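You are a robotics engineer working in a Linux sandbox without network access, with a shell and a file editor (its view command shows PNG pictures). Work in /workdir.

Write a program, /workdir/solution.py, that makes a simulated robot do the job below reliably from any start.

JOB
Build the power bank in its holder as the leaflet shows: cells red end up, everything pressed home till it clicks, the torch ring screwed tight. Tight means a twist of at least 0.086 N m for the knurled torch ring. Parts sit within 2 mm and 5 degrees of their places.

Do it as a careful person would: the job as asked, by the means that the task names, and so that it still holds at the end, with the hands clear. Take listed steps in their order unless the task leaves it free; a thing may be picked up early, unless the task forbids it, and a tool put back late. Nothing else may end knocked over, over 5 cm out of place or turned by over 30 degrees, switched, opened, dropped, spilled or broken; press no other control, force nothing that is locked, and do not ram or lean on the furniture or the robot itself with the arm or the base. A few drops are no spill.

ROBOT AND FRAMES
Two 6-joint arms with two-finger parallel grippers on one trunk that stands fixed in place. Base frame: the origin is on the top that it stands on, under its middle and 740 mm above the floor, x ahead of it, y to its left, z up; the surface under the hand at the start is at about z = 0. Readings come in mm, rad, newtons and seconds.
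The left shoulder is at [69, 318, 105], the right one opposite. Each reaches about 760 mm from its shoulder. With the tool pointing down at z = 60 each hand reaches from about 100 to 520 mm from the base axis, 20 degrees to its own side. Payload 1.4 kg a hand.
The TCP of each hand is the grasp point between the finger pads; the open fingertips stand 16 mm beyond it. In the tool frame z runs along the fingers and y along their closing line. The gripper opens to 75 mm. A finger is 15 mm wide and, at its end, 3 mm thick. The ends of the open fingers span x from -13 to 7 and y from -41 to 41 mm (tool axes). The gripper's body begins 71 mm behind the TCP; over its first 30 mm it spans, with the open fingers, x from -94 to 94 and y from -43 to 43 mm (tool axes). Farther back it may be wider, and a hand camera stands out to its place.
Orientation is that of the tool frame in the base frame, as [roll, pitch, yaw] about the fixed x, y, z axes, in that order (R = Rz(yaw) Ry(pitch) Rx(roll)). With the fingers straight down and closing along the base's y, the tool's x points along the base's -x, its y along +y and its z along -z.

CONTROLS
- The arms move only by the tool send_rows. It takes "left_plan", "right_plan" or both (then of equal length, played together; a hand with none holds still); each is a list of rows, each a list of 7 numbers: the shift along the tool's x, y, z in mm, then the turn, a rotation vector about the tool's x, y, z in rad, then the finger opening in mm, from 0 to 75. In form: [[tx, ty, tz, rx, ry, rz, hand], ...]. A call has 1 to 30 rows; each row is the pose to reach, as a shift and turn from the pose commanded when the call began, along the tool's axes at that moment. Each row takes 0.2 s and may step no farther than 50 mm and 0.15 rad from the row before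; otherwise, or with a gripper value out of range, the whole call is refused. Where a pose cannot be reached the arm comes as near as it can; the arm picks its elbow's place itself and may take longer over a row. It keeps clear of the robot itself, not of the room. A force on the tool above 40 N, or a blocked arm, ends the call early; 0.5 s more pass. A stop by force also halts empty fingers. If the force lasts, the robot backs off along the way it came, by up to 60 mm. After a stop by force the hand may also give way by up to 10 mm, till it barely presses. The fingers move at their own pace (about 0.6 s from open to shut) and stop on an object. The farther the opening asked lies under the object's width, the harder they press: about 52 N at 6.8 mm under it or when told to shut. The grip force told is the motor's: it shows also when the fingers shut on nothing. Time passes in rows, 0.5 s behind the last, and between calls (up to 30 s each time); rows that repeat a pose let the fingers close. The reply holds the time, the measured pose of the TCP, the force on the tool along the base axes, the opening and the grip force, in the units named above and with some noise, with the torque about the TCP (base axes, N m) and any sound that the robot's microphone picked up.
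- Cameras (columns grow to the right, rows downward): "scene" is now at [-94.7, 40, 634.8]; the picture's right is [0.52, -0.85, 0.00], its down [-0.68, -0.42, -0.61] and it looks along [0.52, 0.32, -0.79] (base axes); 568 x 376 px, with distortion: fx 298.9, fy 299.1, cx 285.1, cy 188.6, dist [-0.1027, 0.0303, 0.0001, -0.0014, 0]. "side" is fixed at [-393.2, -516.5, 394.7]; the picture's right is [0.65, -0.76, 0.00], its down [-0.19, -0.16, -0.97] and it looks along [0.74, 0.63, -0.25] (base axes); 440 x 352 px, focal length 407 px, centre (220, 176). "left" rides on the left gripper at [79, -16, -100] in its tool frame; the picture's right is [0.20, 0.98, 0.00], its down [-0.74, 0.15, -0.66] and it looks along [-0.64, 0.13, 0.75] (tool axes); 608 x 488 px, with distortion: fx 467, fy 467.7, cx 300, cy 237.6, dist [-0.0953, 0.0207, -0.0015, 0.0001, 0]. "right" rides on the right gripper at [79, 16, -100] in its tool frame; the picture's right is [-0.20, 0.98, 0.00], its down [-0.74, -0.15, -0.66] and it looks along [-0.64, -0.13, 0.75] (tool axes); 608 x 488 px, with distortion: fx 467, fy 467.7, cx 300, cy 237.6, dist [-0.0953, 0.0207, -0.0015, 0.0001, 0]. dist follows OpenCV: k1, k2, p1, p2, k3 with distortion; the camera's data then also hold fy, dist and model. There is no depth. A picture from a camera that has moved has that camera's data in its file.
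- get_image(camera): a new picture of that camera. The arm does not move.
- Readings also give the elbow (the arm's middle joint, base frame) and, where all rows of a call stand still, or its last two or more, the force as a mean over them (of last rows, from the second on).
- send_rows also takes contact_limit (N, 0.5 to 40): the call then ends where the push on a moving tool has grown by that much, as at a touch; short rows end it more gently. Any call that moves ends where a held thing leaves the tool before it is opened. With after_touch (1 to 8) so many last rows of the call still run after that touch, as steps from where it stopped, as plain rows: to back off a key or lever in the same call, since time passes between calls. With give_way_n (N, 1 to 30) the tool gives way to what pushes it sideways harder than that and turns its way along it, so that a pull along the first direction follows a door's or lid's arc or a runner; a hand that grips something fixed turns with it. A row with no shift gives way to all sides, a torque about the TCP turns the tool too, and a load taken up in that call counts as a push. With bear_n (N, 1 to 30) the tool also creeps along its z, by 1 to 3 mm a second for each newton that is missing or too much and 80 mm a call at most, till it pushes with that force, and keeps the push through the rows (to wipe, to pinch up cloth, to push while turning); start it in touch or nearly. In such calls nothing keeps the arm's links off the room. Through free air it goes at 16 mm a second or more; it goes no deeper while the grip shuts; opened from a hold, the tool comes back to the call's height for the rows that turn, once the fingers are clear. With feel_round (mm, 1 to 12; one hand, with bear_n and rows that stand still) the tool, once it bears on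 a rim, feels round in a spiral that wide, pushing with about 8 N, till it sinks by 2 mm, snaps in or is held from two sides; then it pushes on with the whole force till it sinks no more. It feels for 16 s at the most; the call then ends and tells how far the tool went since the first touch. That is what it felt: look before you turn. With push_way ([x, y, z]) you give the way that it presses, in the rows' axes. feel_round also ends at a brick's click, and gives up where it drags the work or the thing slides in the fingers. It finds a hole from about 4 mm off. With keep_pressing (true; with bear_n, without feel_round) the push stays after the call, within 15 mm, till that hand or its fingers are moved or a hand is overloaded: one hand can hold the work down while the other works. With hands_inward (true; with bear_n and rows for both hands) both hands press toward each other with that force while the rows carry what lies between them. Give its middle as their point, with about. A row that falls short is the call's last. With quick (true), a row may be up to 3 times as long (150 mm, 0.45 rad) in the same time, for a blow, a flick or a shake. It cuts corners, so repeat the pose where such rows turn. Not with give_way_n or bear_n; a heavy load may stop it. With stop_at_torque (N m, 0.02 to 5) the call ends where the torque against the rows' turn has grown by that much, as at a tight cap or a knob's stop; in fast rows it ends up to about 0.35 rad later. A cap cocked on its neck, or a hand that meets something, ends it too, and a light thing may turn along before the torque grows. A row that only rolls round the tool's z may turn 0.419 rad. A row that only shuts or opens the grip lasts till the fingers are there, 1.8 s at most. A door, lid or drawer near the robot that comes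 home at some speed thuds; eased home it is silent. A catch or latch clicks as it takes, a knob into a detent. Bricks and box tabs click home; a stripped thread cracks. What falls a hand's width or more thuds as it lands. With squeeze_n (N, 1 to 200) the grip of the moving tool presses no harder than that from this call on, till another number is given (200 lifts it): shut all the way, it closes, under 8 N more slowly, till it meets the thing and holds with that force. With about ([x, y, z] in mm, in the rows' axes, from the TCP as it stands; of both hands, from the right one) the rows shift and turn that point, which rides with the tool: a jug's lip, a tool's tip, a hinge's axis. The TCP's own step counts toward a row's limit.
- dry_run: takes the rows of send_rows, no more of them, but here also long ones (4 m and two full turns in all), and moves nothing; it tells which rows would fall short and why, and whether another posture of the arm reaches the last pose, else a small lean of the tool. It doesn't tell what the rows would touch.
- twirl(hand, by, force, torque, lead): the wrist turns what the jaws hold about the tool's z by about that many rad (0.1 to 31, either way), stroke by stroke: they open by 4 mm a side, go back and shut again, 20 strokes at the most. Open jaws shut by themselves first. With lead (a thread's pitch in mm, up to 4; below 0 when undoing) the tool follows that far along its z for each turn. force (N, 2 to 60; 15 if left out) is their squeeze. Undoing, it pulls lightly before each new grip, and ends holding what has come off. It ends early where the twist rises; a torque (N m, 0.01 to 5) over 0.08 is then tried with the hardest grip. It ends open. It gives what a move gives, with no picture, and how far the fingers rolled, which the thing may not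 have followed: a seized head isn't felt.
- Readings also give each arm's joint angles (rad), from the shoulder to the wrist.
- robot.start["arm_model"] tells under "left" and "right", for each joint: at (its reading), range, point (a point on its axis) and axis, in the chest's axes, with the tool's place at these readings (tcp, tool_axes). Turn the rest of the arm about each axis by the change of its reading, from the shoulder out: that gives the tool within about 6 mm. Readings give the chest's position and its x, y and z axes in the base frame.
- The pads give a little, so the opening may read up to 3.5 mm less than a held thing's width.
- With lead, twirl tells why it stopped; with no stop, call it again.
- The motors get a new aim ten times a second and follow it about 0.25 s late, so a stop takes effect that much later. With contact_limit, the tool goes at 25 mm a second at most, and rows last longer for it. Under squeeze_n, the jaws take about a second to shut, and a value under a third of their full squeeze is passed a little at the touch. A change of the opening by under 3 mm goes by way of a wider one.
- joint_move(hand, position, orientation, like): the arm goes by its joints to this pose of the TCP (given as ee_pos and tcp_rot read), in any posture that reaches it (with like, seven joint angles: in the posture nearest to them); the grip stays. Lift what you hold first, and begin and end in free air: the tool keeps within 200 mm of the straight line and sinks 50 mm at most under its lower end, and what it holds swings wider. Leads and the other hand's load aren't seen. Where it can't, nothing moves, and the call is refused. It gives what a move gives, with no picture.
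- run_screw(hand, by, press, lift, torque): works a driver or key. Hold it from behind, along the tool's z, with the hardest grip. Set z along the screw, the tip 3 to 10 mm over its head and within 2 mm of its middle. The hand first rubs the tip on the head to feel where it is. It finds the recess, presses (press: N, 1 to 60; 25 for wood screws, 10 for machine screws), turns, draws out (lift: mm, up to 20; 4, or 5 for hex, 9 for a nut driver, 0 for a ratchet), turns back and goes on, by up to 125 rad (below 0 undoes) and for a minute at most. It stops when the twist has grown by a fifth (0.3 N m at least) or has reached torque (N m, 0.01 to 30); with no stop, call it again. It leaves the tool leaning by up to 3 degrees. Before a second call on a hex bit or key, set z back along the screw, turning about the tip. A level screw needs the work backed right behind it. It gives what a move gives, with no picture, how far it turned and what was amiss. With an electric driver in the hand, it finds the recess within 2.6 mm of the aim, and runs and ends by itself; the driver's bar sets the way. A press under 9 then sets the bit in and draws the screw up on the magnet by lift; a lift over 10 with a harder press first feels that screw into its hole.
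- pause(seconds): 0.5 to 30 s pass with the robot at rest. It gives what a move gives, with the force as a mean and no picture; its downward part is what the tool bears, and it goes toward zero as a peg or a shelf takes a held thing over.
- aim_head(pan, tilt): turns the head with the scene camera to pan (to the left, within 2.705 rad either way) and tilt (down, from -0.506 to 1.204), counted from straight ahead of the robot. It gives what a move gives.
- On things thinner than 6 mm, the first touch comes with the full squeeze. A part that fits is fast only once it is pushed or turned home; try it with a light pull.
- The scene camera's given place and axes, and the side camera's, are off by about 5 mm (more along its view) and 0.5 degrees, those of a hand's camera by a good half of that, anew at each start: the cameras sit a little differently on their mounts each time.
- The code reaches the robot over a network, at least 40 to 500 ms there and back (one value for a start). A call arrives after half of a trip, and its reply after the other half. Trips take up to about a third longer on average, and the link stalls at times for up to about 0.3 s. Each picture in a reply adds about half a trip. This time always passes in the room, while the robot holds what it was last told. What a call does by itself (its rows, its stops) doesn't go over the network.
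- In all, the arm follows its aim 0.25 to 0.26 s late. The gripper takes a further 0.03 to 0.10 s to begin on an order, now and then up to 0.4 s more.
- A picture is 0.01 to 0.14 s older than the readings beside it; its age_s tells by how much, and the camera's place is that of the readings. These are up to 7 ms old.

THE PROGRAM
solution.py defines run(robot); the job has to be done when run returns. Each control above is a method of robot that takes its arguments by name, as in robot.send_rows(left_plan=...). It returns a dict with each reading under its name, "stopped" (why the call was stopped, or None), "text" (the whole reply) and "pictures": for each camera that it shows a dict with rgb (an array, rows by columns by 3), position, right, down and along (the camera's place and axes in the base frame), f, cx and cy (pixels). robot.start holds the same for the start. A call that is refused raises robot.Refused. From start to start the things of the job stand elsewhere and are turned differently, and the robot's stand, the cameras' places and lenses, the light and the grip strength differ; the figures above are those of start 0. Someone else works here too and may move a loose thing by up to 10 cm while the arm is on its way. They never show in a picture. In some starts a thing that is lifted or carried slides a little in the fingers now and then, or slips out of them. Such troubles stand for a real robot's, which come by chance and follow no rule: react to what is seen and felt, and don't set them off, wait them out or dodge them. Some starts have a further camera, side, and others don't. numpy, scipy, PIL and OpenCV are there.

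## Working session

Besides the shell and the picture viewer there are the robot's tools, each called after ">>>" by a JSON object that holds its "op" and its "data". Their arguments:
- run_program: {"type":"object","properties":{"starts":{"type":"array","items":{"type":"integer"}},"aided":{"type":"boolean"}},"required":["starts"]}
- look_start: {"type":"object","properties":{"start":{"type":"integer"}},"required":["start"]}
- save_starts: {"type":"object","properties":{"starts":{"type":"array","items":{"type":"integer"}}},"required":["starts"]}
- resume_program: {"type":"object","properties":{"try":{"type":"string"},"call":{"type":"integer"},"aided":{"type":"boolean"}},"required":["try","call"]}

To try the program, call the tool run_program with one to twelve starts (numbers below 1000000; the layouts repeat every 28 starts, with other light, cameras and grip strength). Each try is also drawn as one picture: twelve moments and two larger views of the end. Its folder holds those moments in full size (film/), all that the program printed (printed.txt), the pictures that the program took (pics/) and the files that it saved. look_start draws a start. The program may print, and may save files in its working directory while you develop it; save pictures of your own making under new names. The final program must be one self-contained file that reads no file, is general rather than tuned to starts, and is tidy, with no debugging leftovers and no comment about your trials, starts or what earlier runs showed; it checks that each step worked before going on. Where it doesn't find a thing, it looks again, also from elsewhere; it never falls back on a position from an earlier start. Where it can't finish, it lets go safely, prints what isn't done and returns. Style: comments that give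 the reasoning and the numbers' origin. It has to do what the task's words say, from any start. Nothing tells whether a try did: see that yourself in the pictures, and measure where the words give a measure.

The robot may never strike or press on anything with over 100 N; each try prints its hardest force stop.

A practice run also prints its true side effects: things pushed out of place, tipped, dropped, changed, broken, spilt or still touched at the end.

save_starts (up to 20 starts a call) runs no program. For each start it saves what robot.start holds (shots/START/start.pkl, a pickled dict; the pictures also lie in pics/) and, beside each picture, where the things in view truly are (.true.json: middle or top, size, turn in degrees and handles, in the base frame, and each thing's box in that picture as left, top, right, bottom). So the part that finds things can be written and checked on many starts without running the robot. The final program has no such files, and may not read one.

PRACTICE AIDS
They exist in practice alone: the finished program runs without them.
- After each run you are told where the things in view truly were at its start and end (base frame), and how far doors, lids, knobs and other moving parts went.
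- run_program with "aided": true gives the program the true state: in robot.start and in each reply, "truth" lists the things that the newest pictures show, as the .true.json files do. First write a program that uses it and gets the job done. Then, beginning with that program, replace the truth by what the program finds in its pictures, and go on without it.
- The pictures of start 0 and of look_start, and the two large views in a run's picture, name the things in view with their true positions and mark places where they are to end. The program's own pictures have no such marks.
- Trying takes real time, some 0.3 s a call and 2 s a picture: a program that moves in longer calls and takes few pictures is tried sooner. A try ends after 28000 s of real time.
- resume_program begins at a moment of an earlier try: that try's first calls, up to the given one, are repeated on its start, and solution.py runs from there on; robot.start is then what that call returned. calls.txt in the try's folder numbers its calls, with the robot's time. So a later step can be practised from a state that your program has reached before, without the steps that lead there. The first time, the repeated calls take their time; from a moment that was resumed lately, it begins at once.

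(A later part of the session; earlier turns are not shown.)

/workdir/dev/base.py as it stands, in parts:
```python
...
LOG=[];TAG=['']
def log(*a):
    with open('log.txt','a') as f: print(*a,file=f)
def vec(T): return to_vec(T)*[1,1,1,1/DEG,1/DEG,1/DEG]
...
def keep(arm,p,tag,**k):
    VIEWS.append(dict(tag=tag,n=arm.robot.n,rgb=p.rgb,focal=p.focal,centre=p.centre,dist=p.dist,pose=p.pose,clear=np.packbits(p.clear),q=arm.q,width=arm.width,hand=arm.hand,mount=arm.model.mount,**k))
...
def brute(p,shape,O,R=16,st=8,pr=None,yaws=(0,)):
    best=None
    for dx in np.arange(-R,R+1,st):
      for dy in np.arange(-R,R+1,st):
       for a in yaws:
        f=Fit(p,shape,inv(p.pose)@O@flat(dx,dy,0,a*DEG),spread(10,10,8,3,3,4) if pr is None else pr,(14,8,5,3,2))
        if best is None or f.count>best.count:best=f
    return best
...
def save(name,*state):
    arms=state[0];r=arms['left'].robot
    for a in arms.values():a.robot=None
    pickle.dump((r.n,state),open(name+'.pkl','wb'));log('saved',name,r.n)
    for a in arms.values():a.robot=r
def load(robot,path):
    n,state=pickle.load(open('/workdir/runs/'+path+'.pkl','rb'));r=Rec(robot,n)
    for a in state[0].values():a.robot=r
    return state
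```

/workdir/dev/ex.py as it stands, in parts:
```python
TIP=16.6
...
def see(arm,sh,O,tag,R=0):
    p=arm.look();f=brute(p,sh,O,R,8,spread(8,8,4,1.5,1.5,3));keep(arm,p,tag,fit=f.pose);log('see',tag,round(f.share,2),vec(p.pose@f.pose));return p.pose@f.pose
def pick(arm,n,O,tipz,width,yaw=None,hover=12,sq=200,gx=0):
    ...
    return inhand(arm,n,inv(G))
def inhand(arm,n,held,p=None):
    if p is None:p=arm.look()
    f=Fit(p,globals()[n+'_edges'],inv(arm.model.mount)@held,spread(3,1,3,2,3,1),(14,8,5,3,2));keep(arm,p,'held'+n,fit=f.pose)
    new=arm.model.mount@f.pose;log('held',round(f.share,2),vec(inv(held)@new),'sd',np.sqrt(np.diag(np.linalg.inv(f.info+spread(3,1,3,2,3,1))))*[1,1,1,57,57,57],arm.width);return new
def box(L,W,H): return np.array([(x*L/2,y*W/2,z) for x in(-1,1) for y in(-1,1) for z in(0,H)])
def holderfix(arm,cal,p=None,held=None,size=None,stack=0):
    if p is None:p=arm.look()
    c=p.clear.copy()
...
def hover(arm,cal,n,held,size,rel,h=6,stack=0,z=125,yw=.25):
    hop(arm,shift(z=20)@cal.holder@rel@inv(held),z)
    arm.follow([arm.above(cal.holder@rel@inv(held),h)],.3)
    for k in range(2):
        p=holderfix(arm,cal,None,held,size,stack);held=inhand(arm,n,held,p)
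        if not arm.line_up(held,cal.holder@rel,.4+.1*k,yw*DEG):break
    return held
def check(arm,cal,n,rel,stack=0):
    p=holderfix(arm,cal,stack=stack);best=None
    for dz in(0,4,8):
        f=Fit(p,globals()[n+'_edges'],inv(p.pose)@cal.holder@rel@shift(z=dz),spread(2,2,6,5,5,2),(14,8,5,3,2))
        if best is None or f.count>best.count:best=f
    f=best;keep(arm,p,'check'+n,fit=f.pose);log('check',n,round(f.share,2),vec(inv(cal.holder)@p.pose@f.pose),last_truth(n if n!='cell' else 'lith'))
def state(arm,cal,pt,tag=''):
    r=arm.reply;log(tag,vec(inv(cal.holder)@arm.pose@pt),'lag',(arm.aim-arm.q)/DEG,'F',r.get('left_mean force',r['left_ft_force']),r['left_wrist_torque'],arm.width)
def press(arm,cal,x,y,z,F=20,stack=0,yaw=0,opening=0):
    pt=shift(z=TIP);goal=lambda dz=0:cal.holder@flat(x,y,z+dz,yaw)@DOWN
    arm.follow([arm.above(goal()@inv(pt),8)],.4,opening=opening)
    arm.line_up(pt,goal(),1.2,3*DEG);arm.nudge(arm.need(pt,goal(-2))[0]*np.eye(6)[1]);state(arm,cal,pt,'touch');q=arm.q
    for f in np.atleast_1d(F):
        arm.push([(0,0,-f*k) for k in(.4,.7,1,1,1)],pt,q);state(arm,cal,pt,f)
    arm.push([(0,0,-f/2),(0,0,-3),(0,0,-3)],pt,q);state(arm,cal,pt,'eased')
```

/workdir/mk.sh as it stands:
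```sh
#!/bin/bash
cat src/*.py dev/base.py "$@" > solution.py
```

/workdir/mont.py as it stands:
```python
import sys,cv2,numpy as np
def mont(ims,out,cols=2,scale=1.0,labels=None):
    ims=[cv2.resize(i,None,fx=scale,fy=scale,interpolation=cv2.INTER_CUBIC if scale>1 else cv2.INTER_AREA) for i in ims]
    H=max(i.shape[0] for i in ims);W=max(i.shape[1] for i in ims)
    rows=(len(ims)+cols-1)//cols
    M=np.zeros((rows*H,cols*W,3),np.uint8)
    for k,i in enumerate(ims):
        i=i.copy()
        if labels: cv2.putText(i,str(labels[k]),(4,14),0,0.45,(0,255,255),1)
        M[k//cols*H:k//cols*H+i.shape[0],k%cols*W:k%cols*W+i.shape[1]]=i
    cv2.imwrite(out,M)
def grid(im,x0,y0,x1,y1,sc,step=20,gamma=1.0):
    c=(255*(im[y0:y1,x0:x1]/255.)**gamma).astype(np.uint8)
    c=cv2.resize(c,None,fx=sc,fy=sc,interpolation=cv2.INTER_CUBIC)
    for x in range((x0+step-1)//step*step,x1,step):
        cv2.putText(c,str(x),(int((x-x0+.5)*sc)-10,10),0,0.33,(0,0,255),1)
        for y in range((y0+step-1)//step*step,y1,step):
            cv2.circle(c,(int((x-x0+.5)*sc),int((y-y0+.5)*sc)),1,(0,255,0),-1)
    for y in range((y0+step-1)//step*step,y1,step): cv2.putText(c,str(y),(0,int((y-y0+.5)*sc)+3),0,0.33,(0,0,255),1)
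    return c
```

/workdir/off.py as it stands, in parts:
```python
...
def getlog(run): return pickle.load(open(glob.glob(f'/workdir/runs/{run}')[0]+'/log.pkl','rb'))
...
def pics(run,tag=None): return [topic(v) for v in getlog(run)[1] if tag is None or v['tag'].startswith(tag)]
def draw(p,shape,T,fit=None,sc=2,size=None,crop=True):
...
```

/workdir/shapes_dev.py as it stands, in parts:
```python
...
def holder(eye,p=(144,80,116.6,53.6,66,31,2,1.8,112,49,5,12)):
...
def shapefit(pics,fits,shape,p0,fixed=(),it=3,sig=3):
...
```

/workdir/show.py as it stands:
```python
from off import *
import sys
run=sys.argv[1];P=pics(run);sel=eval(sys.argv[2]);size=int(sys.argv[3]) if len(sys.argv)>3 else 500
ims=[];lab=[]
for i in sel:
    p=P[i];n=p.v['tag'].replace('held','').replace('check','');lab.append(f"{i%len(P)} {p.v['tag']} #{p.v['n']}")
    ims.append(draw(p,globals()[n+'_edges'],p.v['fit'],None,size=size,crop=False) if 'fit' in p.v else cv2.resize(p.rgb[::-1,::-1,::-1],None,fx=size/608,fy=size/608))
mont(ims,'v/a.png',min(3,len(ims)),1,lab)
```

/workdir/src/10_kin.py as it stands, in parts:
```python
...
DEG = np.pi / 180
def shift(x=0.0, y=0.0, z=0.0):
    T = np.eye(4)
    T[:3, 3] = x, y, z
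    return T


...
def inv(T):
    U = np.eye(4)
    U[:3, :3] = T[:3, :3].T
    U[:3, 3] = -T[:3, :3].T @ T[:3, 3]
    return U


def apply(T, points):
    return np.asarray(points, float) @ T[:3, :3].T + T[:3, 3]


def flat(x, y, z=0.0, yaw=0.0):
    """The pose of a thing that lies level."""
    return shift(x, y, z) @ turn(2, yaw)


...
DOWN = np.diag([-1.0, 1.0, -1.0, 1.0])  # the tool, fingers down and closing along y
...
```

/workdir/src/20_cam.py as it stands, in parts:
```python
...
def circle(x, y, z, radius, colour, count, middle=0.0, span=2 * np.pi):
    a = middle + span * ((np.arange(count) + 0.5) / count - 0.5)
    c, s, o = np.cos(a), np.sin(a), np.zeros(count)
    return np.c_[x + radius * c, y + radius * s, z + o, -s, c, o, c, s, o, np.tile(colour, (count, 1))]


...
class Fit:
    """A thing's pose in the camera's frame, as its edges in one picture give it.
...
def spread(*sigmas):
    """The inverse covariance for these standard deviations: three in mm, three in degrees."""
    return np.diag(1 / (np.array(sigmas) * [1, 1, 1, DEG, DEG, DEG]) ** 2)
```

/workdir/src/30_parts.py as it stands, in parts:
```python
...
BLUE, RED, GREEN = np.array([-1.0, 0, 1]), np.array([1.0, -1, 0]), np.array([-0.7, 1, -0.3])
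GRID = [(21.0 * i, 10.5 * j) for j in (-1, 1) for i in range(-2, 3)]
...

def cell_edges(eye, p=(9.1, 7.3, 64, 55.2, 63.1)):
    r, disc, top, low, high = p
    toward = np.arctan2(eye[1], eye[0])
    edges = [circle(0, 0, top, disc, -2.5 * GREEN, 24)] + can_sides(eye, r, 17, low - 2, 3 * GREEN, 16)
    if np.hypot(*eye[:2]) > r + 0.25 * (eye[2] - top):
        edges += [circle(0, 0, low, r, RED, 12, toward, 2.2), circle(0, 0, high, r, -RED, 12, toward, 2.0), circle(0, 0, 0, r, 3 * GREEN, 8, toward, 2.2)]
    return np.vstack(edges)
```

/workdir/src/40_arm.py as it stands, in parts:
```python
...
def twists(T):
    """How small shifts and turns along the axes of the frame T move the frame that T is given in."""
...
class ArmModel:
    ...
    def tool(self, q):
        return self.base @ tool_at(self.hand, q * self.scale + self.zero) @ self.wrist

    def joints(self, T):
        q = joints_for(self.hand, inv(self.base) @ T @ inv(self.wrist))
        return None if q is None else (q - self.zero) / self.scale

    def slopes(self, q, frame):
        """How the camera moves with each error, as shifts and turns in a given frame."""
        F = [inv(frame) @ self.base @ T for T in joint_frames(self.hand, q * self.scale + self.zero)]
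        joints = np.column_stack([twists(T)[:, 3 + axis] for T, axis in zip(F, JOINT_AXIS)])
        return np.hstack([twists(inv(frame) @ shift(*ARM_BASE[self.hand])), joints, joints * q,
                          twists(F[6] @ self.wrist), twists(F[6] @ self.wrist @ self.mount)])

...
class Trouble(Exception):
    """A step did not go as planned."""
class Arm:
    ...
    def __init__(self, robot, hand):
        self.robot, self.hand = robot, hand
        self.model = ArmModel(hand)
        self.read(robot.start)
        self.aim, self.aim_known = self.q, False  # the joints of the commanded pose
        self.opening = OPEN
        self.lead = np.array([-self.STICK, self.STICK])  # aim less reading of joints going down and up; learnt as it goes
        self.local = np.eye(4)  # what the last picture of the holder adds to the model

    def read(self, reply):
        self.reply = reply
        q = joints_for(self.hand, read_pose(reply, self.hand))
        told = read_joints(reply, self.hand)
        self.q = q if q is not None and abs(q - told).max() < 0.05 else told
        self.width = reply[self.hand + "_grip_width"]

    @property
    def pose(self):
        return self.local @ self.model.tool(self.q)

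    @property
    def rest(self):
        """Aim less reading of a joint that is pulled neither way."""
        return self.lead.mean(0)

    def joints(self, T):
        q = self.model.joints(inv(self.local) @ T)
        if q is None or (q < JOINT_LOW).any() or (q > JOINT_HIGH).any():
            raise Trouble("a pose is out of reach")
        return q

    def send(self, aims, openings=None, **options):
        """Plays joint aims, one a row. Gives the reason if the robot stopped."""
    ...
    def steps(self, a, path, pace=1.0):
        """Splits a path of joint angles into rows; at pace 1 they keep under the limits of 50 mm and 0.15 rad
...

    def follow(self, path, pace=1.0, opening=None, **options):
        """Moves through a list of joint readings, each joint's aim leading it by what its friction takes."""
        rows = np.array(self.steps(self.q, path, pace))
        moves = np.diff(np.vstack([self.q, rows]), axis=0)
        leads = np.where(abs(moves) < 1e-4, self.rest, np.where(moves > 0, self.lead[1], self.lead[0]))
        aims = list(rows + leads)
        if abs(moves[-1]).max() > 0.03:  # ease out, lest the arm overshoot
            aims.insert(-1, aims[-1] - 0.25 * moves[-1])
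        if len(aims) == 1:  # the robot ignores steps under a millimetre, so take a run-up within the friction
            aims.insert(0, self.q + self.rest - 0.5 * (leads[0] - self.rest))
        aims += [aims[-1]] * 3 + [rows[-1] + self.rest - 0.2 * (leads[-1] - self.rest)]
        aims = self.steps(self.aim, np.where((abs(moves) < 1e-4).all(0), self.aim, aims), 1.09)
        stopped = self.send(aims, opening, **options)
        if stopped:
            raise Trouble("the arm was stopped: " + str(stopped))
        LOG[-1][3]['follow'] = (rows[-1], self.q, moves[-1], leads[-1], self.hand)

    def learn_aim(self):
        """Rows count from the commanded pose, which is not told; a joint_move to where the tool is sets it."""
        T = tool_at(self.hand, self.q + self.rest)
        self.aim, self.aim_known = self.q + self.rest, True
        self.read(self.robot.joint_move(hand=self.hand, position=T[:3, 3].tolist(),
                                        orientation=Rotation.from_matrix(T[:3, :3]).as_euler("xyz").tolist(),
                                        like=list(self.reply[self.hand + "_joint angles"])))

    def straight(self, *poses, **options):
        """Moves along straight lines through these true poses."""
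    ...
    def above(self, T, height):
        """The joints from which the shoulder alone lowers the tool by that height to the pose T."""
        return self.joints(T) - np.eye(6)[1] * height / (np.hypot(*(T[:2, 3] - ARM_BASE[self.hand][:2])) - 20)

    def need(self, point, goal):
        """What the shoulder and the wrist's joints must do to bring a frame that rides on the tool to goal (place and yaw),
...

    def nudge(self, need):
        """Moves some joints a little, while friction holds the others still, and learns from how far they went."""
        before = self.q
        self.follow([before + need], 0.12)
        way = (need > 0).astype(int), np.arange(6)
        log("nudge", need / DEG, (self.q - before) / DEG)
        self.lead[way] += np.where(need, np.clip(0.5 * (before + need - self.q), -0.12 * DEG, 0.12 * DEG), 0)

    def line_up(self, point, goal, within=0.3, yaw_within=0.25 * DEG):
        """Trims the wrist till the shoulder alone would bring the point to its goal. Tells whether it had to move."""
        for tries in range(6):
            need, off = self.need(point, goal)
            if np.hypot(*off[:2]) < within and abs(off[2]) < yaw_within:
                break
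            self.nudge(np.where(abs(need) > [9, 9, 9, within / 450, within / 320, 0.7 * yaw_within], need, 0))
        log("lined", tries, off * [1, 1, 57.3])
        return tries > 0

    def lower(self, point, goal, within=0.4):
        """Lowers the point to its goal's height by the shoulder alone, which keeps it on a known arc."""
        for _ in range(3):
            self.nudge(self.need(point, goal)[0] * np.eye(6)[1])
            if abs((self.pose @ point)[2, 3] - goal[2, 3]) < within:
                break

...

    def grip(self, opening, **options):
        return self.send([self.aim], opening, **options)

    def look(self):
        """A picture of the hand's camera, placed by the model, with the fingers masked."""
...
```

```bash
cd /workdir && sed -n '/=== cell 3/,/saved c3/p' runs/014_start0/log.txt | sed -E 's/ sd .*//; s/ +/ /g' | cut -c1-120 | head -50; cat > t7.py <<'E'
from off import *
P=pics('014_start0','held');ims=[];lab=[]
for p in P:
    if 236<p.v['n']<280 or 369<p.v['n']<392:
        T=p.v['fit'];ims.append(p.rgb[::-1,::-1,::-1][230:450,220:400]);lab.append(p.v['n'])
mont(ims,'v/a.png',6,1.5,lab)
E
python3 t7.py
```

```text
=== cell 3 (1.6, 0)
see cell 0.69 [262.46 98.29 5.5 0.71 -3.87 14.57]
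see cell 0.69 [263.18 98.34 4.94 0.62 -3.6 14.57]
nudge [ 0. 0. 0. -0.89 0.52 0. ] [ 0. 0.16 -0. -0.92 0.58 0.03]
lined 1 [0.25 0.09 0.13]
nudge [ 0. 2.42 0. 0. -0. -0. ] [ 0.1 2.92 -0. 0.07 -0.06 -0.01]
nudge [ 0. -0.48 0. -0. -0. -0. ] [-0.13 -0.66 -0.01 0.02 0.03 -0.09]
at [ 0.34 0.13 -0.79 0.38 -0.89 -0.01]
width 16.9 51.8
held 0.43 [-6.04 0.34 0.24 -0.29 7.92 0. ]
holder 1.0 61 [-0.04 -0.56 -0.06 -0.07 -0.01 -0.03]
held 0.35 [-2.37 -0.24 8.66 0.24 -4.1 0. ]
nudge [ 0. 0. 0. -1.15 0. 0. ] [-0.13 0.37 -0.21 -1.07 0.15 0.02]
nudge [0. 0. 0. 0.11 0. 0. ] [-0.02 0.03 -0. 0.16 -0.08 -0.07]
nudge [0. 0. 0. 0. 0.11 0. ] [ 0.26 -0.03 0.08 -0.05 -0. -0.03]
nudge [ 0. 0. 0. -0.09 -0.21 0. ] [-0.21 -0. -0.06 -0.04 -0.02 0.08]
lined 4 [ 0.18 0.29 -0.07]
holder 1.0 61 [ 0.11 -0.37 -0.12 -0.07 -0.09 -0.06]
held 0.28 [-0.79 1.38 -2.58 1.72 2.54 -0. ]
nudge [ 0. 0. 0. -0.11 0.13 0. ] [-0.02 0.03 -0.04 -0.08 0.16 0. ]
lined 1 [-0.03 0.22 -0.2 ]
nudge [ 0. 3.17 0. -0. -0. -0. ] [-0.04 2.48 -1.25 1.22 0.03 -0.01]
nudge [ 0. 1.92 0. -0. -0. -0. ] [ 0.14 0.53 -0.4 0.33 -0.07 -0.15]
nudge [ 0. 1.79 0. -0. -0. -0. ] [-0.1 0.48 -0.47 0.39 -0.02 -0.14]
low [ 22.56 -10.97 28.74 3.48 -1.51 -0.12] lag [-0.07 1.44 1.65 -1.75 -0.25 0.34] F [3.8, 0.8, 11.0] [0.18, 0.18, -0.04]
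holder 0.98 60 [ 0.08 -0.38 -0.7 0. -0.01 0.07]
held 0.22 [-1.2 0.25 -3.23 -0.16 3.4 0. ]
low [ 21.41 -10.47 26.12 3.26 1.82 -0.14] lag [-0.07 1.44 1.65 -1.75 -0.25 0.34] F [3.8, 0.8, 11.0] [0.18, 0.18, -0.04] 
MISSED
holder 1.0 62 [-0.67 -0.58 -0.12 -0.06 0.03 -0.11]
held 0.3 [-0.83 -2.7 3.74 -3.1 -2.33 0. ]
nudge [ 0. 0. 0. -0.08 0.1 0. ] [ 0.27 -0.03 -0.02 -0.23 -0.12 -0.08]
nudge [ 0. 0. 0. 0.12 -0.11 0. ] [-0.23 0.1 -0.13 0.14 0.02 0.02]
nudge [0. 0. 0. 0.13 0.14 0. ] [-0.1 -0.16 0.17 0.1 0.38 0.1 ]
nudge [ 0. 0. 0. -0.11 -0.11 0. ] [ 0.2 0.11 -0.15 -0.23 -0.06 -0.01]
nudge [ 0. 0. 0. 0.22 -0.29 0. ] [ 0.06 0.07 -0.08 0.2 -0.44 -0.13]
nudge [0. 0. 0. 0.08 0. 0. ] [-0.02 -0.06 0.06 0.06 0.01 0.03]
lined 5 [ 0.15 0.68 -0.2 ]
holder 1.0 61 [ 0.3 -0.63 0. -0.1 -0.02 0.01]
held 0.28 [ 0.07 0.37 0.76 0.7 -0.49 -0. ]
nudge [ 0. 0. 0. -0.17 0.27 0. ] [-0.17 0.07 -0.15 -0.09 0.32 0.01]
nudge [0. 0. 0. 0.07 0.16 0. ] [ 0.13 0.03 -0.04 0.59 0.24 -0.06]
nudge [ 0. 0. 0. -0.5 -0.24 0. ] [ 0.01 -0.05 0.08 -0.5 -0.45 0.06]
nudge [ 0. 0. 0. -0.07 0.2 0. ] [-0.25 -0.07 0. -0.31 0.16 0.02]
nudge [0. 0. 0. 0.28 0.35 0. ] [ 0.02 0.1 -0.07 0.29 0.36 -0.05]
lined 5 [-0.2 0.06 0.15]
nudge [ 0. 2.5 0. -0. -0. 0. ] [ 0.09 1.31 -0.85 0.6 -0.19 -0.09]
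nudge [ 0. 2.03 0. -0. 0. 0. ] [-0.04 1.04 -0.98 0.88 0.02 0.06]
nudge [ 0. 1.96 0. -0. 0. 0. ] [-0.02 0.64 -0.57 0.52 -0.11 -0.12]
low [ 20.72 -12.25 29.35 -0.48 -2.66 -0.31] lag [ 0.06 1.59 2.03 -1.99 -0. 0.36] F [1.9, 1.0, 10.7] [0.22, 0.09, -0.02] 
```

View /workdir/v/a.png

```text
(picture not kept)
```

```bash
cd /workdir && ls runs | tail -3
cat > t7.py <<'E'
from off import *
P=pics('014_start0','cell')+pics('013_start0','cell');ims=[];lab=[]
for p in P[1::2][:10]:
    f=Fit(p,cell_edges,p.v['fit'],spread(1,1,1,.5,.5,1),(3,2));ims.append(draw(p,cell_edges,f.pose,f,size=420));lab.append(f"{p.v['n']} {f.share:.2f}")
mont(ims,'v/a.png',5,1,lab)
L=sum([getlog(r)[0] for r in('012_start0','013_start0','014_start0')],[])
D=[l[3]['follow'] for l in L if 'follow' in l[3] and abs(l[3]['left_ft_force'][2])<4]
G,Q,M,Ld=[np.array([d[k] for d in D])/DEG for k in range(4)]
lag=G+Ld-Q
for j in range(6):
    s=''
    for lo,hi in((-99,-1.5),(-1.5,-.3),(-.3,-.01),(.01,.3),(.3,1.5),(1.5,99)):
        k=(M[:,j]>lo)&(M[:,j]<hi);s+=f' | {k.sum():3d} {np.median(lag[k,j]) if k.any() else 0:5.2f} {1.48*np.median(abs(lag[k,j]-np.median(lag[k,j]))) if k.any() else 0:4.2f}'
    print(j,s)
E
python3 t7.py
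```

```text
012_start0
013_start0
014_start0
0  |   0  0.00 0.00 |   6 -0.38 0.13 |  23 -0.34 0.14 |  16  0.32 0.16 |  10  0.43 0.17 |   3  0.30 0.04
1  |   6 -0.94 0.09 |  37 -0.86 0.26 |  26 -0.79 0.31 |  13  0.61 0.21 |  42  1.06 0.55 |   0  0.00 0.00
2  |  28 -0.92 0.22 |   1 -0.78 0.00 |   0  0.00 0.00 |   0  0.00 0.00 |  12  0.34 0.33 |  36  0.22 0.25
3  |  38 -0.48 0.15 |  34 -0.48 0.20 |  23 -0.52 0.13 |  27  0.79 0.09 |   7  0.70 0.10 |  28  1.02 0.14
4  |   1 -0.91 0.00 |   4 -0.86 0.04 |  44 -0.80 0.15 |  45  0.50 0.09 |  15  0.54 0.18 |   0  0.00 0.00
5  |   4 -0.41 0.11 |   9 -0.59 0.15 |  15 -0.40 0.21 |  26  0.48 0.12 |   6  0.56 0.15 |   0  0.00 0.00
```

View /workdir/v/a.png

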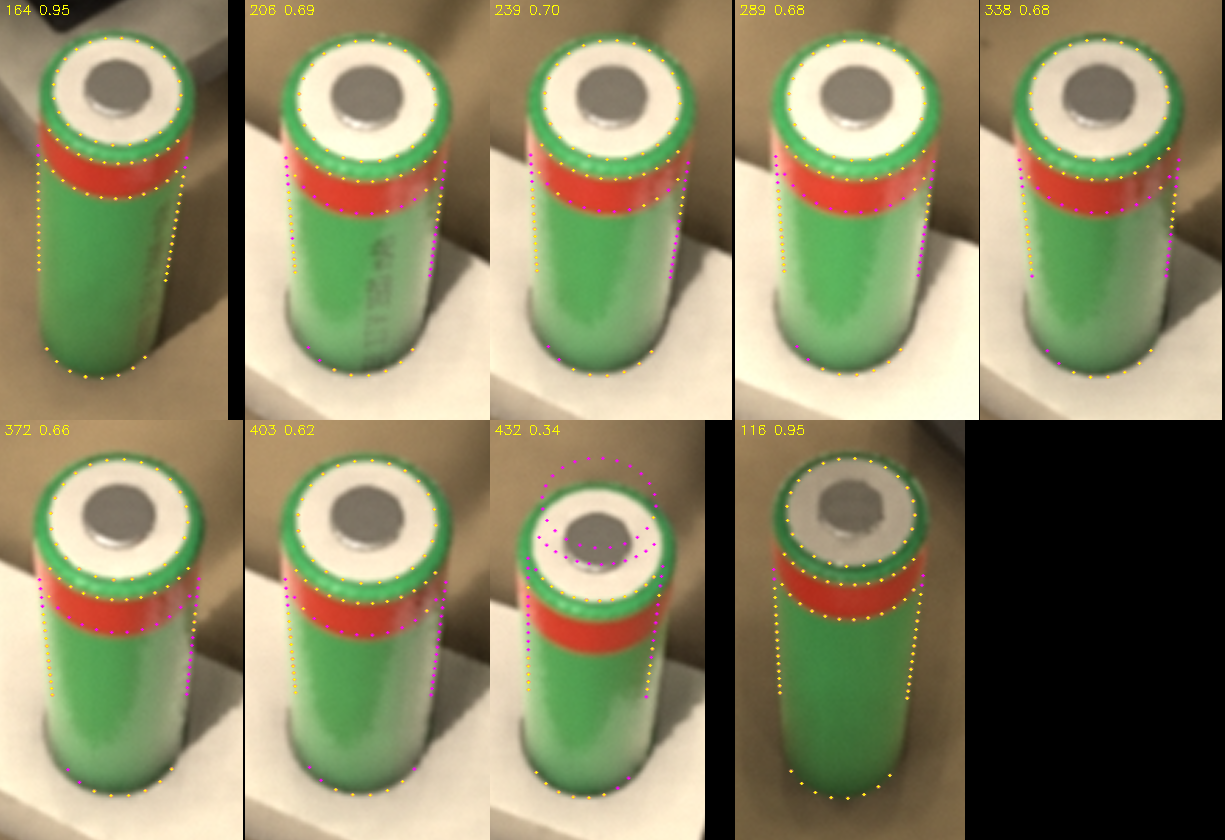

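```bash
cd /workdir && python3 - <<'E'
s=open('src/30_parts.py').read()
s=s[:s.index("def cell_edges")]+'''def cell_edges(eye, p=(9.15, 7.35, 64, 55.1, 63.1, 9.0), foot=False):
    """The white top and the red band. The glossy sides mirror the room, and the foot is only of use in the air."""
    r, disc, top, low, high, rf = p
    toward = np.arctan2(eye[1], eye[0])
    edges = [circle(0, 0, top, disc, -2.5 * GREEN, 32)]
    if np.hypot(*eye[:2]) > r + 0.25 * (eye[2] - top):
        edges += [circle(0, 0, low, r, RED, 12, toward, 1.9), circle(0, 0, high, r, -RED, 12, toward, 2.0)]
    return np.vstack(edges + [circle(0, 0, 0, rf, 4 * GREEN, 24, toward, 2.6)] * foot)
'''
open('src/30_parts.py','w').write(s)
E
cat > t7.py <<'E'
from off import *
P=pics('013_start0','checkcell')+pics('014_start0','checkcell')
up=lambda p:inv(p.pose)@flat(*apply(p.pose@p.v['fit'],[0,0,64]))@shift(z=-64)
F=[Fit(p,cell_edges,up(p),spread(10,10,10,1,1,1),(4,3,2)) for p in P]
print('seen tops',[(p.v['n'],round(apply(p.pose@f.pose,[0,0,65])[2],1),round(f.share,2)) for p,f in zip(P,F)])
P=pics('014_start0','cell')+pics('013_start0','cell')
F=[Fit(p,cell_edges,up(p),spread(10,10,10,1,1,1),(4,3,2)) for p in P]
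print(np.array([np.r_[apply(p.pose@f.pose,[0,0,65]),f.share] for p,f in zip(P,F)]).T)
k=[i for i,f in enumerate(F) if f.share>.9]
shapefit([P[i] for i in k],[F[i] for i in k],cell_edges,cell_edges.__defaults__[0],(1,2),3)
P=pics('013_start0','heldcell')+pics('014_start0','heldcell')
for p in P:
    n=p.v['n']
    if not(n<200 or 290<n<362): continue
    h=inv(shift(0,0,55+16.6)@DOWN);A=twists(shift(z=-11)@h)
    f=Fit(p,lambda e:cell_edges(e,foot=True),inv(p.v['mount'])@h,A.T@spread(3,1,3,1.5,3,1)@A,(5,3,2),p.v['fit']);H=p.v['mount']@f.pose
    print(n,round(f.share,2),apply(H,[0,0,64]),H[:3,3])
E
python3 t7.py
```

```text
seen tops [(149, np.float64(84.1), np.float64(1.0)), (160, np.float64(79.4), np.float64(1.0)), (194, np.float64(84.7), np.float64(0.96)), (228, np.float64(85.3), np.float64(1.0)), (279, np.float64(88.9), np.float64(0.79)), (328, np.float64(83.4), np.float64(1.0)), (360, np.float64(84.7), np.float64(1.0)), (393, np.float64(88.7), np.float64(1.0)), (421, np.float64(85.7), np.float64(0.98))]
[[265.67 265.52 258.61 259.33 257.67 258.84 257.37 258.14 360.32 360.48 371.46 370.69 382.63 383.17 394.71 407.69 406.19 405.96 405.92]
 [230.5  230.48 136.24 136.37  96.66  97.    57.29  57.21 174.78 174.51 136.22 135.93  98.52  98.69  60.28  68.6  353.71 355.02 354.02]
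 [ 66.49  66.25  71.6   70.36  71.51  70.58  71.59  70.47  69.78  70.44  69.63  70.47  69.99  69.64  69.4   52.7   66.71  66.51  66.54]
 [  0.95   1.     1.     1.     1.     1.     1.     1.     1.     1.     1.     1.     0.98   1.     1.     0.21   1.     1.     0.98]]
cell_edges [ 8.75  7.35 64.   54.66 62.24  9.  ] +- [0.04 0.   0.   0.09 0.08 3.  ] mad 0.1 share [0.98 1.   1.   1.   1.   1.   1.   1.   1.   1.   1.   1.   0.98 0.98 1.   1.   1.   1.  ]
126 0.9 [ 0.42  0.01 10.18] [ 0.39 -0.99 74.17]
128 0.99 [ 0.65 -0.03  9.79] [ 0.92 -1.19 73.78]
130 0.94 [ 0.46  0.   10.09] [ 0.64 -1.1  74.08]
137 0.97 [ 0.58 -0.03  9.87] [ 0.64 -1.16 73.86]
141 0.96 [ 0.63 -0.04  9.78] [ 0.69 -0.99 73.77]
146 0.88 [ 0.25  0.04 10.43] [-0.74 -0.29 74.43]
170 1.0 [ 0.59 -0.19  9.04] [ 0.51  1.89 73.01]
173 0.66 [ 1.11 -0.26  8.2 ] [ 3.43  2.01 72.12]
177 0.61 [ 0.43 -0.15  9.28] [ 0.76  1.11 73.27]
182 0.66 [ 0.95 -0.24  8.43] [ 2.96  1.7  72.37]
185 0.57 [ 2.26 -0.48  6.61] [ 5.86  0.31 70.5 ]
189 0.62 [ 0.61 -0.2   9.04] [ 1.47 -0.86 73.03]
295 0.94 [ 4.36 -0.05  5.65] [ 4.71 -1.11 69.64]
298 0.87 [ 4.37 -0.03  5.62] [ 4.79 -1.02 69.61]
305 0.86 [ 4.36 -0.05  5.65] [ 4.78 -0.83 69.64]
310 0.93 [ 4.13 -0.04  6.04] [ 4.76 -0.57 70.03]
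313 0.89 [ 4.13 -0.03  6.03] [ 4.67 -0.53 70.03]
317 0.87 [ 4.08 -0.01  6.1 ] [ 4.69 -0.45 70.1 ]
344 0.9 [ 4.9  -0.14  6.99] [ 5.07  0.81 70.99]
347 0.93 [ 4.87 -0.13  7.04] [ 5.42  0.4  71.04]
354 0.99 [ 4.87 -0.11  7.07] [ 5.47  0.38 71.06]
357 0.94 [ 4.57 -0.04  7.58] [ 4.15  0.88 71.57]
```

```bash
cd /workdir && python3 - <<'E'
s=open('src/30_parts.py').read()
s=s.replace("p=(9.15, 7.35, 64, 55.1, 63.1, 9.0)","p=(8.83, 7.42, 64, 54.57, 62.22, 9.0)")
open('src/30_parts.py','w').write(s)
s=open('src/40_arm.py').read()
s=s.replace('''        self.lead = np.array([-self.STICK, self.STICK])  # aim less reading of joints going down and up; learnt as it goes
''','''        self.lags = []  # of each free move: the joints, the way each went last, and how far it stayed behind its aim
''')
a=s.index("    @property\n    def rest");b=s.index("    def joints(self, T):\n        q = self.model.joints(inv")
s=s[:a]+'''    def friction(self, q):
        """For each joint near the posture q: the lead of its aim that makes up for its weight, and the lead that
        overcomes its friction. Fitted to the moves so far, near and recent ones counting most."""
        if not self.lags:
            return np.zeros(6), self.STICK
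        at, way, lag = np.array(self.lags[-80:]).transpose(1, 0, 2)
        near = 0.02 + np.exp(-(((at - q) / [1.5, 0.25, 0.25, 0.3, 0.3, 0.6]) ** 2).sum(1) / 2)
        weight = (near * 0.96 ** np.arange(len(near))[::-1])[:, None] * abs(way)
        n, cross = weight.sum(0), (weight * way).sum(0)
        a, b = (weight * (lag - way * self.STICK)).sum(0), (weight * (way * lag - self.STICK)).sum(0)
        det = (n + 0.3) * (n + 1) - cross ** 2
        return (a * (n + 1) - b * cross) / det, self.STICK + (b * (n + 0.3) - a * cross) / det

    @property
    def rest(self):
        return self.friction(self.q)[0]

'''+s[b:]
a=s.index("    def follow(self");b=s.index("    def learn_aim")
s=s[:a]+'''    def follow(self, path, pace=1.0, opening=None, free=True, **options):
        """Moves through a list of joint readings, each joint's aim leading it by what its friction takes.
        free says that the tool touches nothing, so that the friction can be learnt from the move."""
        rows = np.array(self.steps(self.q, path, pace))
        moves = np.diff(np.vstack([self.q, rows]), axis=0)
        ways = np.sign(moves) * (abs(moves) > 1e-4)
        rest, stick = self.friction(rows[-1])
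        aims = list(rows + rest + ways * stick)
        if abs(moves[-1]).max() > 0.03:  # ease out, lest the arm overshoot
            aims.insert(-1, aims[-1] - 0.25 * moves[-1])
        if len(aims) == 1:  # the robot ignores steps under a millimetre, so take a run-up within the friction
            aims.insert(0, self.q + rest - 0.5 * ways[0] * stick)
        last = aims[-1]
        aims += [last] * 3 + [rows[-1] + rest - 0.2 * ways[-1] * stick]  # wait for the arm, then slacken so that it cannot creep
        stopped = self.send(self.steps(self.aim, np.where(ways.any(0), aims, self.aim), 1.09), opening, **options)
        if stopped:
            raise Trouble("the arm was stopped: " + str(stopped))
        if free:
            self.lags.append((self.q, ways[-1], last - np.clip(self.q, rows[-1] - 0.6 * DEG, rows[-1] + 0.6 * DEG)))
        LOG[-1][3]['follow'] = (rows[-1], self.q, moves[-1], last - rows[-1], self.hand, free)

'''+s[b:]
a=s.index("    def nudge(self");b=s.index("    def line_up")
s=s[:a]+'''    def nudge(self, need, **options):
        """Moves some joints a little, while friction holds the others still."""
        before = self.q
        self.follow([self.q + need], 0.12, **options)
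        log("nudge", need / DEG, (self.q - before) / DEG)

'''+s[b:]
a=s.index("    def lower(self");b=s.index("    def grip")
s=s[:a]+'''    def lower(self, point, goal, within=0.4, tries=2, **options):
        """Lowers the point to its goal's height by the shoulder alone, which keeps it on a known arc."""
        for _ in range(tries):
            self.nudge(self.need(point, goal)[0] * np.eye(6)[1], **options)
            if abs((self.pose @ point)[2, 3] - goal[2, 3]) < within:
                break

    def push(self, force, point, travel, rows=5):
        """Presses straight down with a point of the tool, which is expected to sink by travel, and eases off to 2 N.
        Each joint's aim is set beyond it by just what gives its share of the force, so that the soft wrist
        neither folds nor shoves sideways."""
        end = self.joints(shift(z=-travel) @ self.pose)
        per_newton = -self.model.slopes(end, shift(*(self.model.tool(end) @ point)[:3, 3]))[2, 6:12] / 1000 / self.STIFFNESS
        aims = [self.q + t * (end - self.q + force * per_newton) for t in np.arange(1, rows + 1) / rows]
        aims += [end + f * per_newton for f in (force, force, force, force / 2, 2)]
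        return self.send(self.steps(self.aim, aims + self.rest))

'''+s[b:]
open('src/40_arm.py','w').write(s)
s=open('dev/base.py').read()
s=s.replace("for a in state[0].values():a.robot=r","for a in state[0].values():a.robot=r;a.__dict__.setdefault('lags',[])")
open('dev/base.py','w').write(s)
s=open('dev/ex.py').read()
a=s.index("def inhand");b=s.index("def box")
s=s[:a]+'''def inhand(arm,n,held,p=None):
    if p is None:p=arm.look()
    A=twists(shift(z=-12)@held);pr=A.T@spread(3,.3,2,1.5,2,.5)@A
    sh=globals()[n+'_edges'] if n!='cell' else lambda e:cell_edges(e,foot=True)
    f=max((Fit(p,sh,inv(arm.model.mount)@held,pr,r) for r in((4,3,2),(14,8,5,3,2))),key=lambda f:f.count);keep(arm,p,'held'+n,fit=f.pose)
    new=arm.model.mount@f.pose;log('held',round(f.share,2),vec(inv(held)@new),arm.width);return new if f.share>.75 else held
'''+s[b:]
s=s.replace("f=brute(p,sh,O,R,8,spread(8,8,4,1.5,1.5,3))","f=brute(p,sh,O,R,4,spread(8,8,3,1.,1.,3))")
s=s[:s.index("def press")]+'''def press(arm,cal,x,y,z,seat,F=20,yaw=0,opening=0):
    pt=shift(2,0,TIP);goal=lambda dz=0:cal.holder@flat(x,y,z+dz,yaw)@DOWN
    arm.follow([arm.above(goal()@inv(pt),5)],.4,opening=opening)
    arm.line_up(pt,goal(),1.5,3*DEG);arm.lower(pt,goal(-1.5),tries=1,free=False);state(arm,cal,pt,'touch')
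    arm.push(F,pt,(arm.pose@pt)[2,3]-seat);state(arm,cal,pt,'eased')
'''
open('dev/ex.py','w').write(s)
E
cat > dev/e2.py <<'E'
def main(robot):
    arms,cal,held=load(robot,'013_start0/s3');arm=arms['left'];pt=shift(z=TIP)
    C=[(406,355,0),(266,230,0),(259,136,4),(259,96,4),(258,57,4),(361,174,4),(371,136,4),(383,98,4),(395,60,4),(155,-39,0)]
    for i,c in enumerate(C):
        x,y=GRID[9-i];log('=== cell',i)
        held=pick(arm,'cell',flat(*c),55,18,yaw=np.arctan2(c[1]-300,c[0]-60)+60*DEG,hover=14)
        for k in range(3):
            held=hover(arm,cal,'cell',held,(18,18,65),shift(x,y,23),stack=23,yw=2,z=160 if k==0 else 0)
            arm.lower(held,cal.holder@shift(x,y,20),tries=1,free=False);state(arm,cal,held,'low')
            p=holderfix(arm,cal,None,held,(18,18,65),23);held=inhand(arm,'cell',held,p);state(arm,cal,held,'low')
            if (arm.pose@held)[2,3]<22: break
            log('MISSED')
        z=(arm.pose@held)[2,3]+64
        arm.grip(24);arm.straight(shift(z=16)@arm.pose)
        press(arm,cal,x,y,z,77.5,16)
        arm.straight(shift(z=25)@arm.pose,opening=40)
        save(f'c{i}',arms,cal,held)
    held=pick(arm,'orange',flat(154,133,0,58*DEG),2,44)
    held=hover(arm,cal,'orange',held,(107,44,10),shift(z=78),stack=78)
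    save('s1',arms,cal,held)
    arm.lower(held,cal.holder@shift(z=73),tries=1,free=False);state(arm,cal,held,'low')
    p=holderfix(arm,cal,None,held,(107,44,10),78);held=inhand(arm,'orange',held,p);state(arm,cal,held,'low')
    for F in(5,10,20): arm.push(F,pt,1);state(arm,cal,held,'eased')
    arm.grip(52);arm.straight(shift(z=45)@arm.pose@shift(20));check(arm,cal,'orange',shift(z=69),80)
    save('s2',arms,cal,held)
E
./mk.sh dev/ex.py dev/e2.py
cat > lg.sh <<'E'
#!/bin/bash
grep -E "$2" runs/$1*/log.txt | sed -E 's/lag \[[^]]*\]//; s/ sd .*//; s/\] \[[^]]*\] ([0-9.]+)$/] \1/; s/ +/ /g; s/send_rows //' | cut -c1-${3:-110}
E
chmod +x lg.sh
```

```text
(no output)
```

>>> {"op": "resume_program", "data": {"try": "013_start0", "call": 112, "aided": true}}

```text
start 0: the program ran to its end; ended at 686 s after 280 calls; force stops 0; side effects: none; picture: runs/015_start0/film.png
truly, at the start (base frame, mm): blue contact plate middle [378.0, 539.0, 13.0], turned -83.0 degrees; red contact plate middle [451.0, 546.0, 13.0], turned -87.0 degrees; torch reflector middle [549.0, 168.0, 5.0], turned 77.0 degrees; grey cell spacer middle [184.0, 348.0, 5.0], turned -113.0 degrees; lithium cell middle [266.0, 230.0, 33.0], turned 7.0 degrees; lithium cell middle [261.0, 136.0, 37.0], turned -43.0 degrees; lithium cell middle [261.0, 96.0, 37.0], turned 4.0 degrees; lithium cell middle [261.0, 56.0, 37.0], turned 51.0 degrees; lithium cell middle [160.0, -40.0, 33.0], turned -10.0 degrees; lithium cell middle [404.0, 355.0, 33.0], turned 62.0 degrees; lithium cell middle [362.0, 174.0, 37.0], turned 68.0 degrees; lithium cell middle [373.0, 136.0, 37.0], turned 115.0 degrees; lithium cell middle [385.0, 97.0, 37.0], turned 162.0 degrees; lithium cell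 middle [396.0, 59.0, 37.0], turned -151.0 degrees; orange cell spacer middle [156.0, 134.0, 8.0], turned 58.0 degrees; power bank board middle [198.0, 473.0, 7.0], turned 143.0 degrees
truly, at the end (base frame, mm): red contact plate middle [451.0, 546.0, 13.0], turned -87.0 degrees; torch reflector middle [549.0, 168.0, 5.0], turned 77.0 degrees; grey cell spacer middle [315.0, 330.0, 18.0], turned -90.0 degrees; lithium cell middle [301.0, 351.0, 46.0], turned 56.0 degrees; lithium cell middle [304.0, 330.0, 45.0], turned 27.0 degrees; lithium cell middle [302.0, 309.0, 46.0], turned 80.0 degrees; lithium cell middle [301.0, 287.0, 46.0], turned 131.0 degrees; lithium cell middle [325.0, 288.0, 45.0], turned 94.0 degrees; lithium cell middle [304.0, 372.0, 46.0], turned 83.0 degrees; lithium cell middle [325.0, 372.0, 45.0], turned 121.0 degrees; lithium cell middle [325.0, 351.0, 45.0], turned 173.0 degrees; lithium cell middle [325.0, 330.0, 45.0], turned -136.0 degrees; lithium cell middle [325.0, 309.0, 45.0], turned -86.0 degrees; orange cell spacer middle [315.0, 330.0, 84.0], turned -90.0 degrees; power bank board middle [198.0, 473.0, 7.0], turned 143.0 degrees; blue metal sleeve middle [497.0, 54.0, 40.0], turned -102.0 degrees
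```

```bash
cd /workdir; ./lg.sh 015 "#|^low|MISS|^eased|saved|^check" 80
```

```text
low [42.03 10.9 21.02 0.06 0.27 0. ] F [2.6, 0.8, 0.4] 16.9
low [42.25 10.82 21.08 -0.06 0.29 0.07] F [2.6, 0.8, 0.4] 16.9
 # 137 {'heard': 'snap'}
eased [ 42.11 9.43 77.51 -0.15 -179.89 0.31] F [0.1, -0.3, 2.3] 0.0
saved c0 138
low [20.44 10.91 20.4 0.69 0.41 -0.17] F [3.9, 0.7, 1.0] 16.9
low [20.88 10.76 21.06 0.81 -0.04 -0.07] F [3.9, 0.7, 1.0] 16.9
 # 163 {'heard': 'snap'}
eased [ 20.85 13.72 77.27 -0.05 -179.93 -1.23] F [2.1, 1.3, 3.2] 0.1
saved c1 164
low [ 0.1 11. 21.25 0.48 0.14 -0.21] F [-1.8, -0.9, -0.7] 16.7
low [ 0.25 10.85 21.12 0.58 0.11 -0.16] F [-1.8, -0.9, -0.7] 16.7
 # 186 {'heard': 'snap'}
eased [ -0.97 12.04 77.34 -0.08 -179.81 -0.8 ] F [0.0, 0.7, 0.9] 0.0
saved c2 187
low [-21.11 11.16 20.95 0.33 0.37 -0.04] F [-1.8, -2.0, -2.4] 16.4
low [-21.1 10.99 21.24 0.43 0.19 -0.06] F [-1.8, -2.0, -2.4] 16.4
 # 209 {'heard': 'snap'}
eased [-20.02 11.86 77.7 0.05 179.96 1.3 ] F [-2.3, -1.4, 0.6] 0.0
saved c3 210
low [-41.86 11.44 20.95 0.65 0.7 -0.01] F [-1.2, -1.1, -0.3] 16.9
low [-42.09 11.13 21.24 0.86 0.59 -0.05] F [-1.2, -1.1, -0.3] 16.9
 # 238 {'heard': 'snap'}
eased [ -42.1 12.06 77.63 0.01 -179.82 -0.98] F [0.6, -0.5, -0.1] 0.1
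saved c4 239
low [ 41.9 -10.24 21.06 -0.37 0.59 0.47] F [-1.6, -1.3, -2.0] 16.7
low [ 42.02 -10.47 21.28 -0.28 0.14 0.28] F [-1.6, -1.3, -2.0] 16.7
 # 267 {'heard': 'snap'}
eased [ 41.51 -8.95 77.36 0.06 -179.96 -0.65] F [-2.0, -1.0, 1.4] 0.0
saved c5 268
low [ 21.32 -10. 20.54 -0.35 0.31 0.25] F [-3.2, -1.7, -1.9] 16.9
low [ 21.05 -10.2 20.8 -0.29 0.23 0.26] F [-3.2, -1.7, -1.9] 16.9
 # 295 {'heard': 'snap'}
eased [ 20.51 -11.72 77.73 -0.26 179.94 0.09] F [0.0, -0.5, 0.7] 0.1
saved c6 296
low [-0.72 -9.83 20.37 0.2 0.42 0.16] F [1.4, 0.9, -0.6] 17.0
low [ 0.14 -10.11 20.37 0.19 0.45 0.31] F [1.4, 0.9, -0.6] 17.0
 # 323 {'heard': 'snap'}
eased [ -0.42 -9.06 77.84 0.32 -179.96 -1.29] F [4.2, 1.5, 3.1] 0.3
saved c7 324
low [-20.98 -10.07 21.01 0.28 0.3 0.01] F [-2.9, -1.0, -2.3] 16.7
low [-20.56 -10.22 20.54 0.19 0.04 -0.03] F [-2.9, -1.0, -2.3] 16.7
 # 344 {'heard': 'snap'}
eased [-20.76 -9.58 77.4 -0.44 179.9 0.65] F [1.1, 0.6, 0.9] 0.0
saved c8 345
low [-42.37 -10.26 20.94 0.35 0.28 -0.01] F [-0.5, 0.2, 0.1] 16.9
low [-42.07 -9.96 21.45 0.53 0.16 0.06] F [-0.5, 0.2, 0.1] 16.9
 # 367 {'heard': 'snap'}
eased [ -41.97 -10.87 77.2 0.11 -179.98 -0.87] F [1.1, 1.2, 2.9] 0.3
saved c9 368
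saved s1 384
low [-1.66 -0.08 78. 0.49 0.05 -0.11] F [0.5, 0.9, 3.3] 42.6
low [-1.34 -0.35 78.16 0.4 0.14 -0. ] F [0.5, 0.9, 3.3] 42.6
eased [-1.66 -0.15 78.15 0.4 0.2 -0. ] F [0.5, 1.7, 2.8] 42.6
eased [-2.2 0.08 78.15 0.45 0.31 -0.01] F [0.9, 0.6, 2.8] 42.6
eased [-2.2 0.72 77.95 0.56 0.32 0.1 ] F [1.4, 1.6, 2.4] 42.6
check orange 0.99 [-0.66 0.52 77.35 3.6 0.79 0.2 ] [('orange', [315.0, 330.0, 84
saved s2 392
```

```bash
cd /workdir && cat > t7.py <<'E'
from off import *
L,V=getlog('015_start0');prev={}
for l in L:
    if l[1]=='get_image':
        c={(round((t['centre'][0]-304.5)/21),round((t['centre'][1]-330)/21)):(t['tilt'],int(t['centre'][0]),int(t['centre'][1])) for t in l[3]['truth'] if t['name'].startswith('lith') and abs(t['centre'][0]-315)<20 and abs(t['centre'][1]-330)<55 and t['centre'][2]<47}
        ch={k:v for k,v in c.items() if abs(prev.get(k,(0,))[0]-v[0])>=1}
        if ch: print(l[0],ch)
        prev.update(c)
E
python3 t7.py; python3 show.py 015_start0 "[-14,-4,-1]" 600
```

```text
140 {(0, 2): (1, 304, 372)}
166 {(0, 1): (1, 304, 351)}
189 {(0, 0): (1, 304, 330)}
212 {(0, -1): (1, 305, 309)}
241 {(0, -2): (2, 303, 288)}
262 {(0, -2): (1, 303, 288)}
270 {(1, 2): (1, 325, 372)}
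298 {(0, 1): (5, 302, 351), (1, 1): (1, 325, 351)}
318 {(0, 0): (0, 304, 330)}
326 {(1, 0): (1, 324, 330)}
347 {(0, -1): (5, 302, 309), (1, -1): (1, 325, 309)}
371 {(0, -2): (7, 300, 288)}
386 {(1, 1): (0, 325, 351)}
392 {(0, 1): (6, 301, 351)}
```

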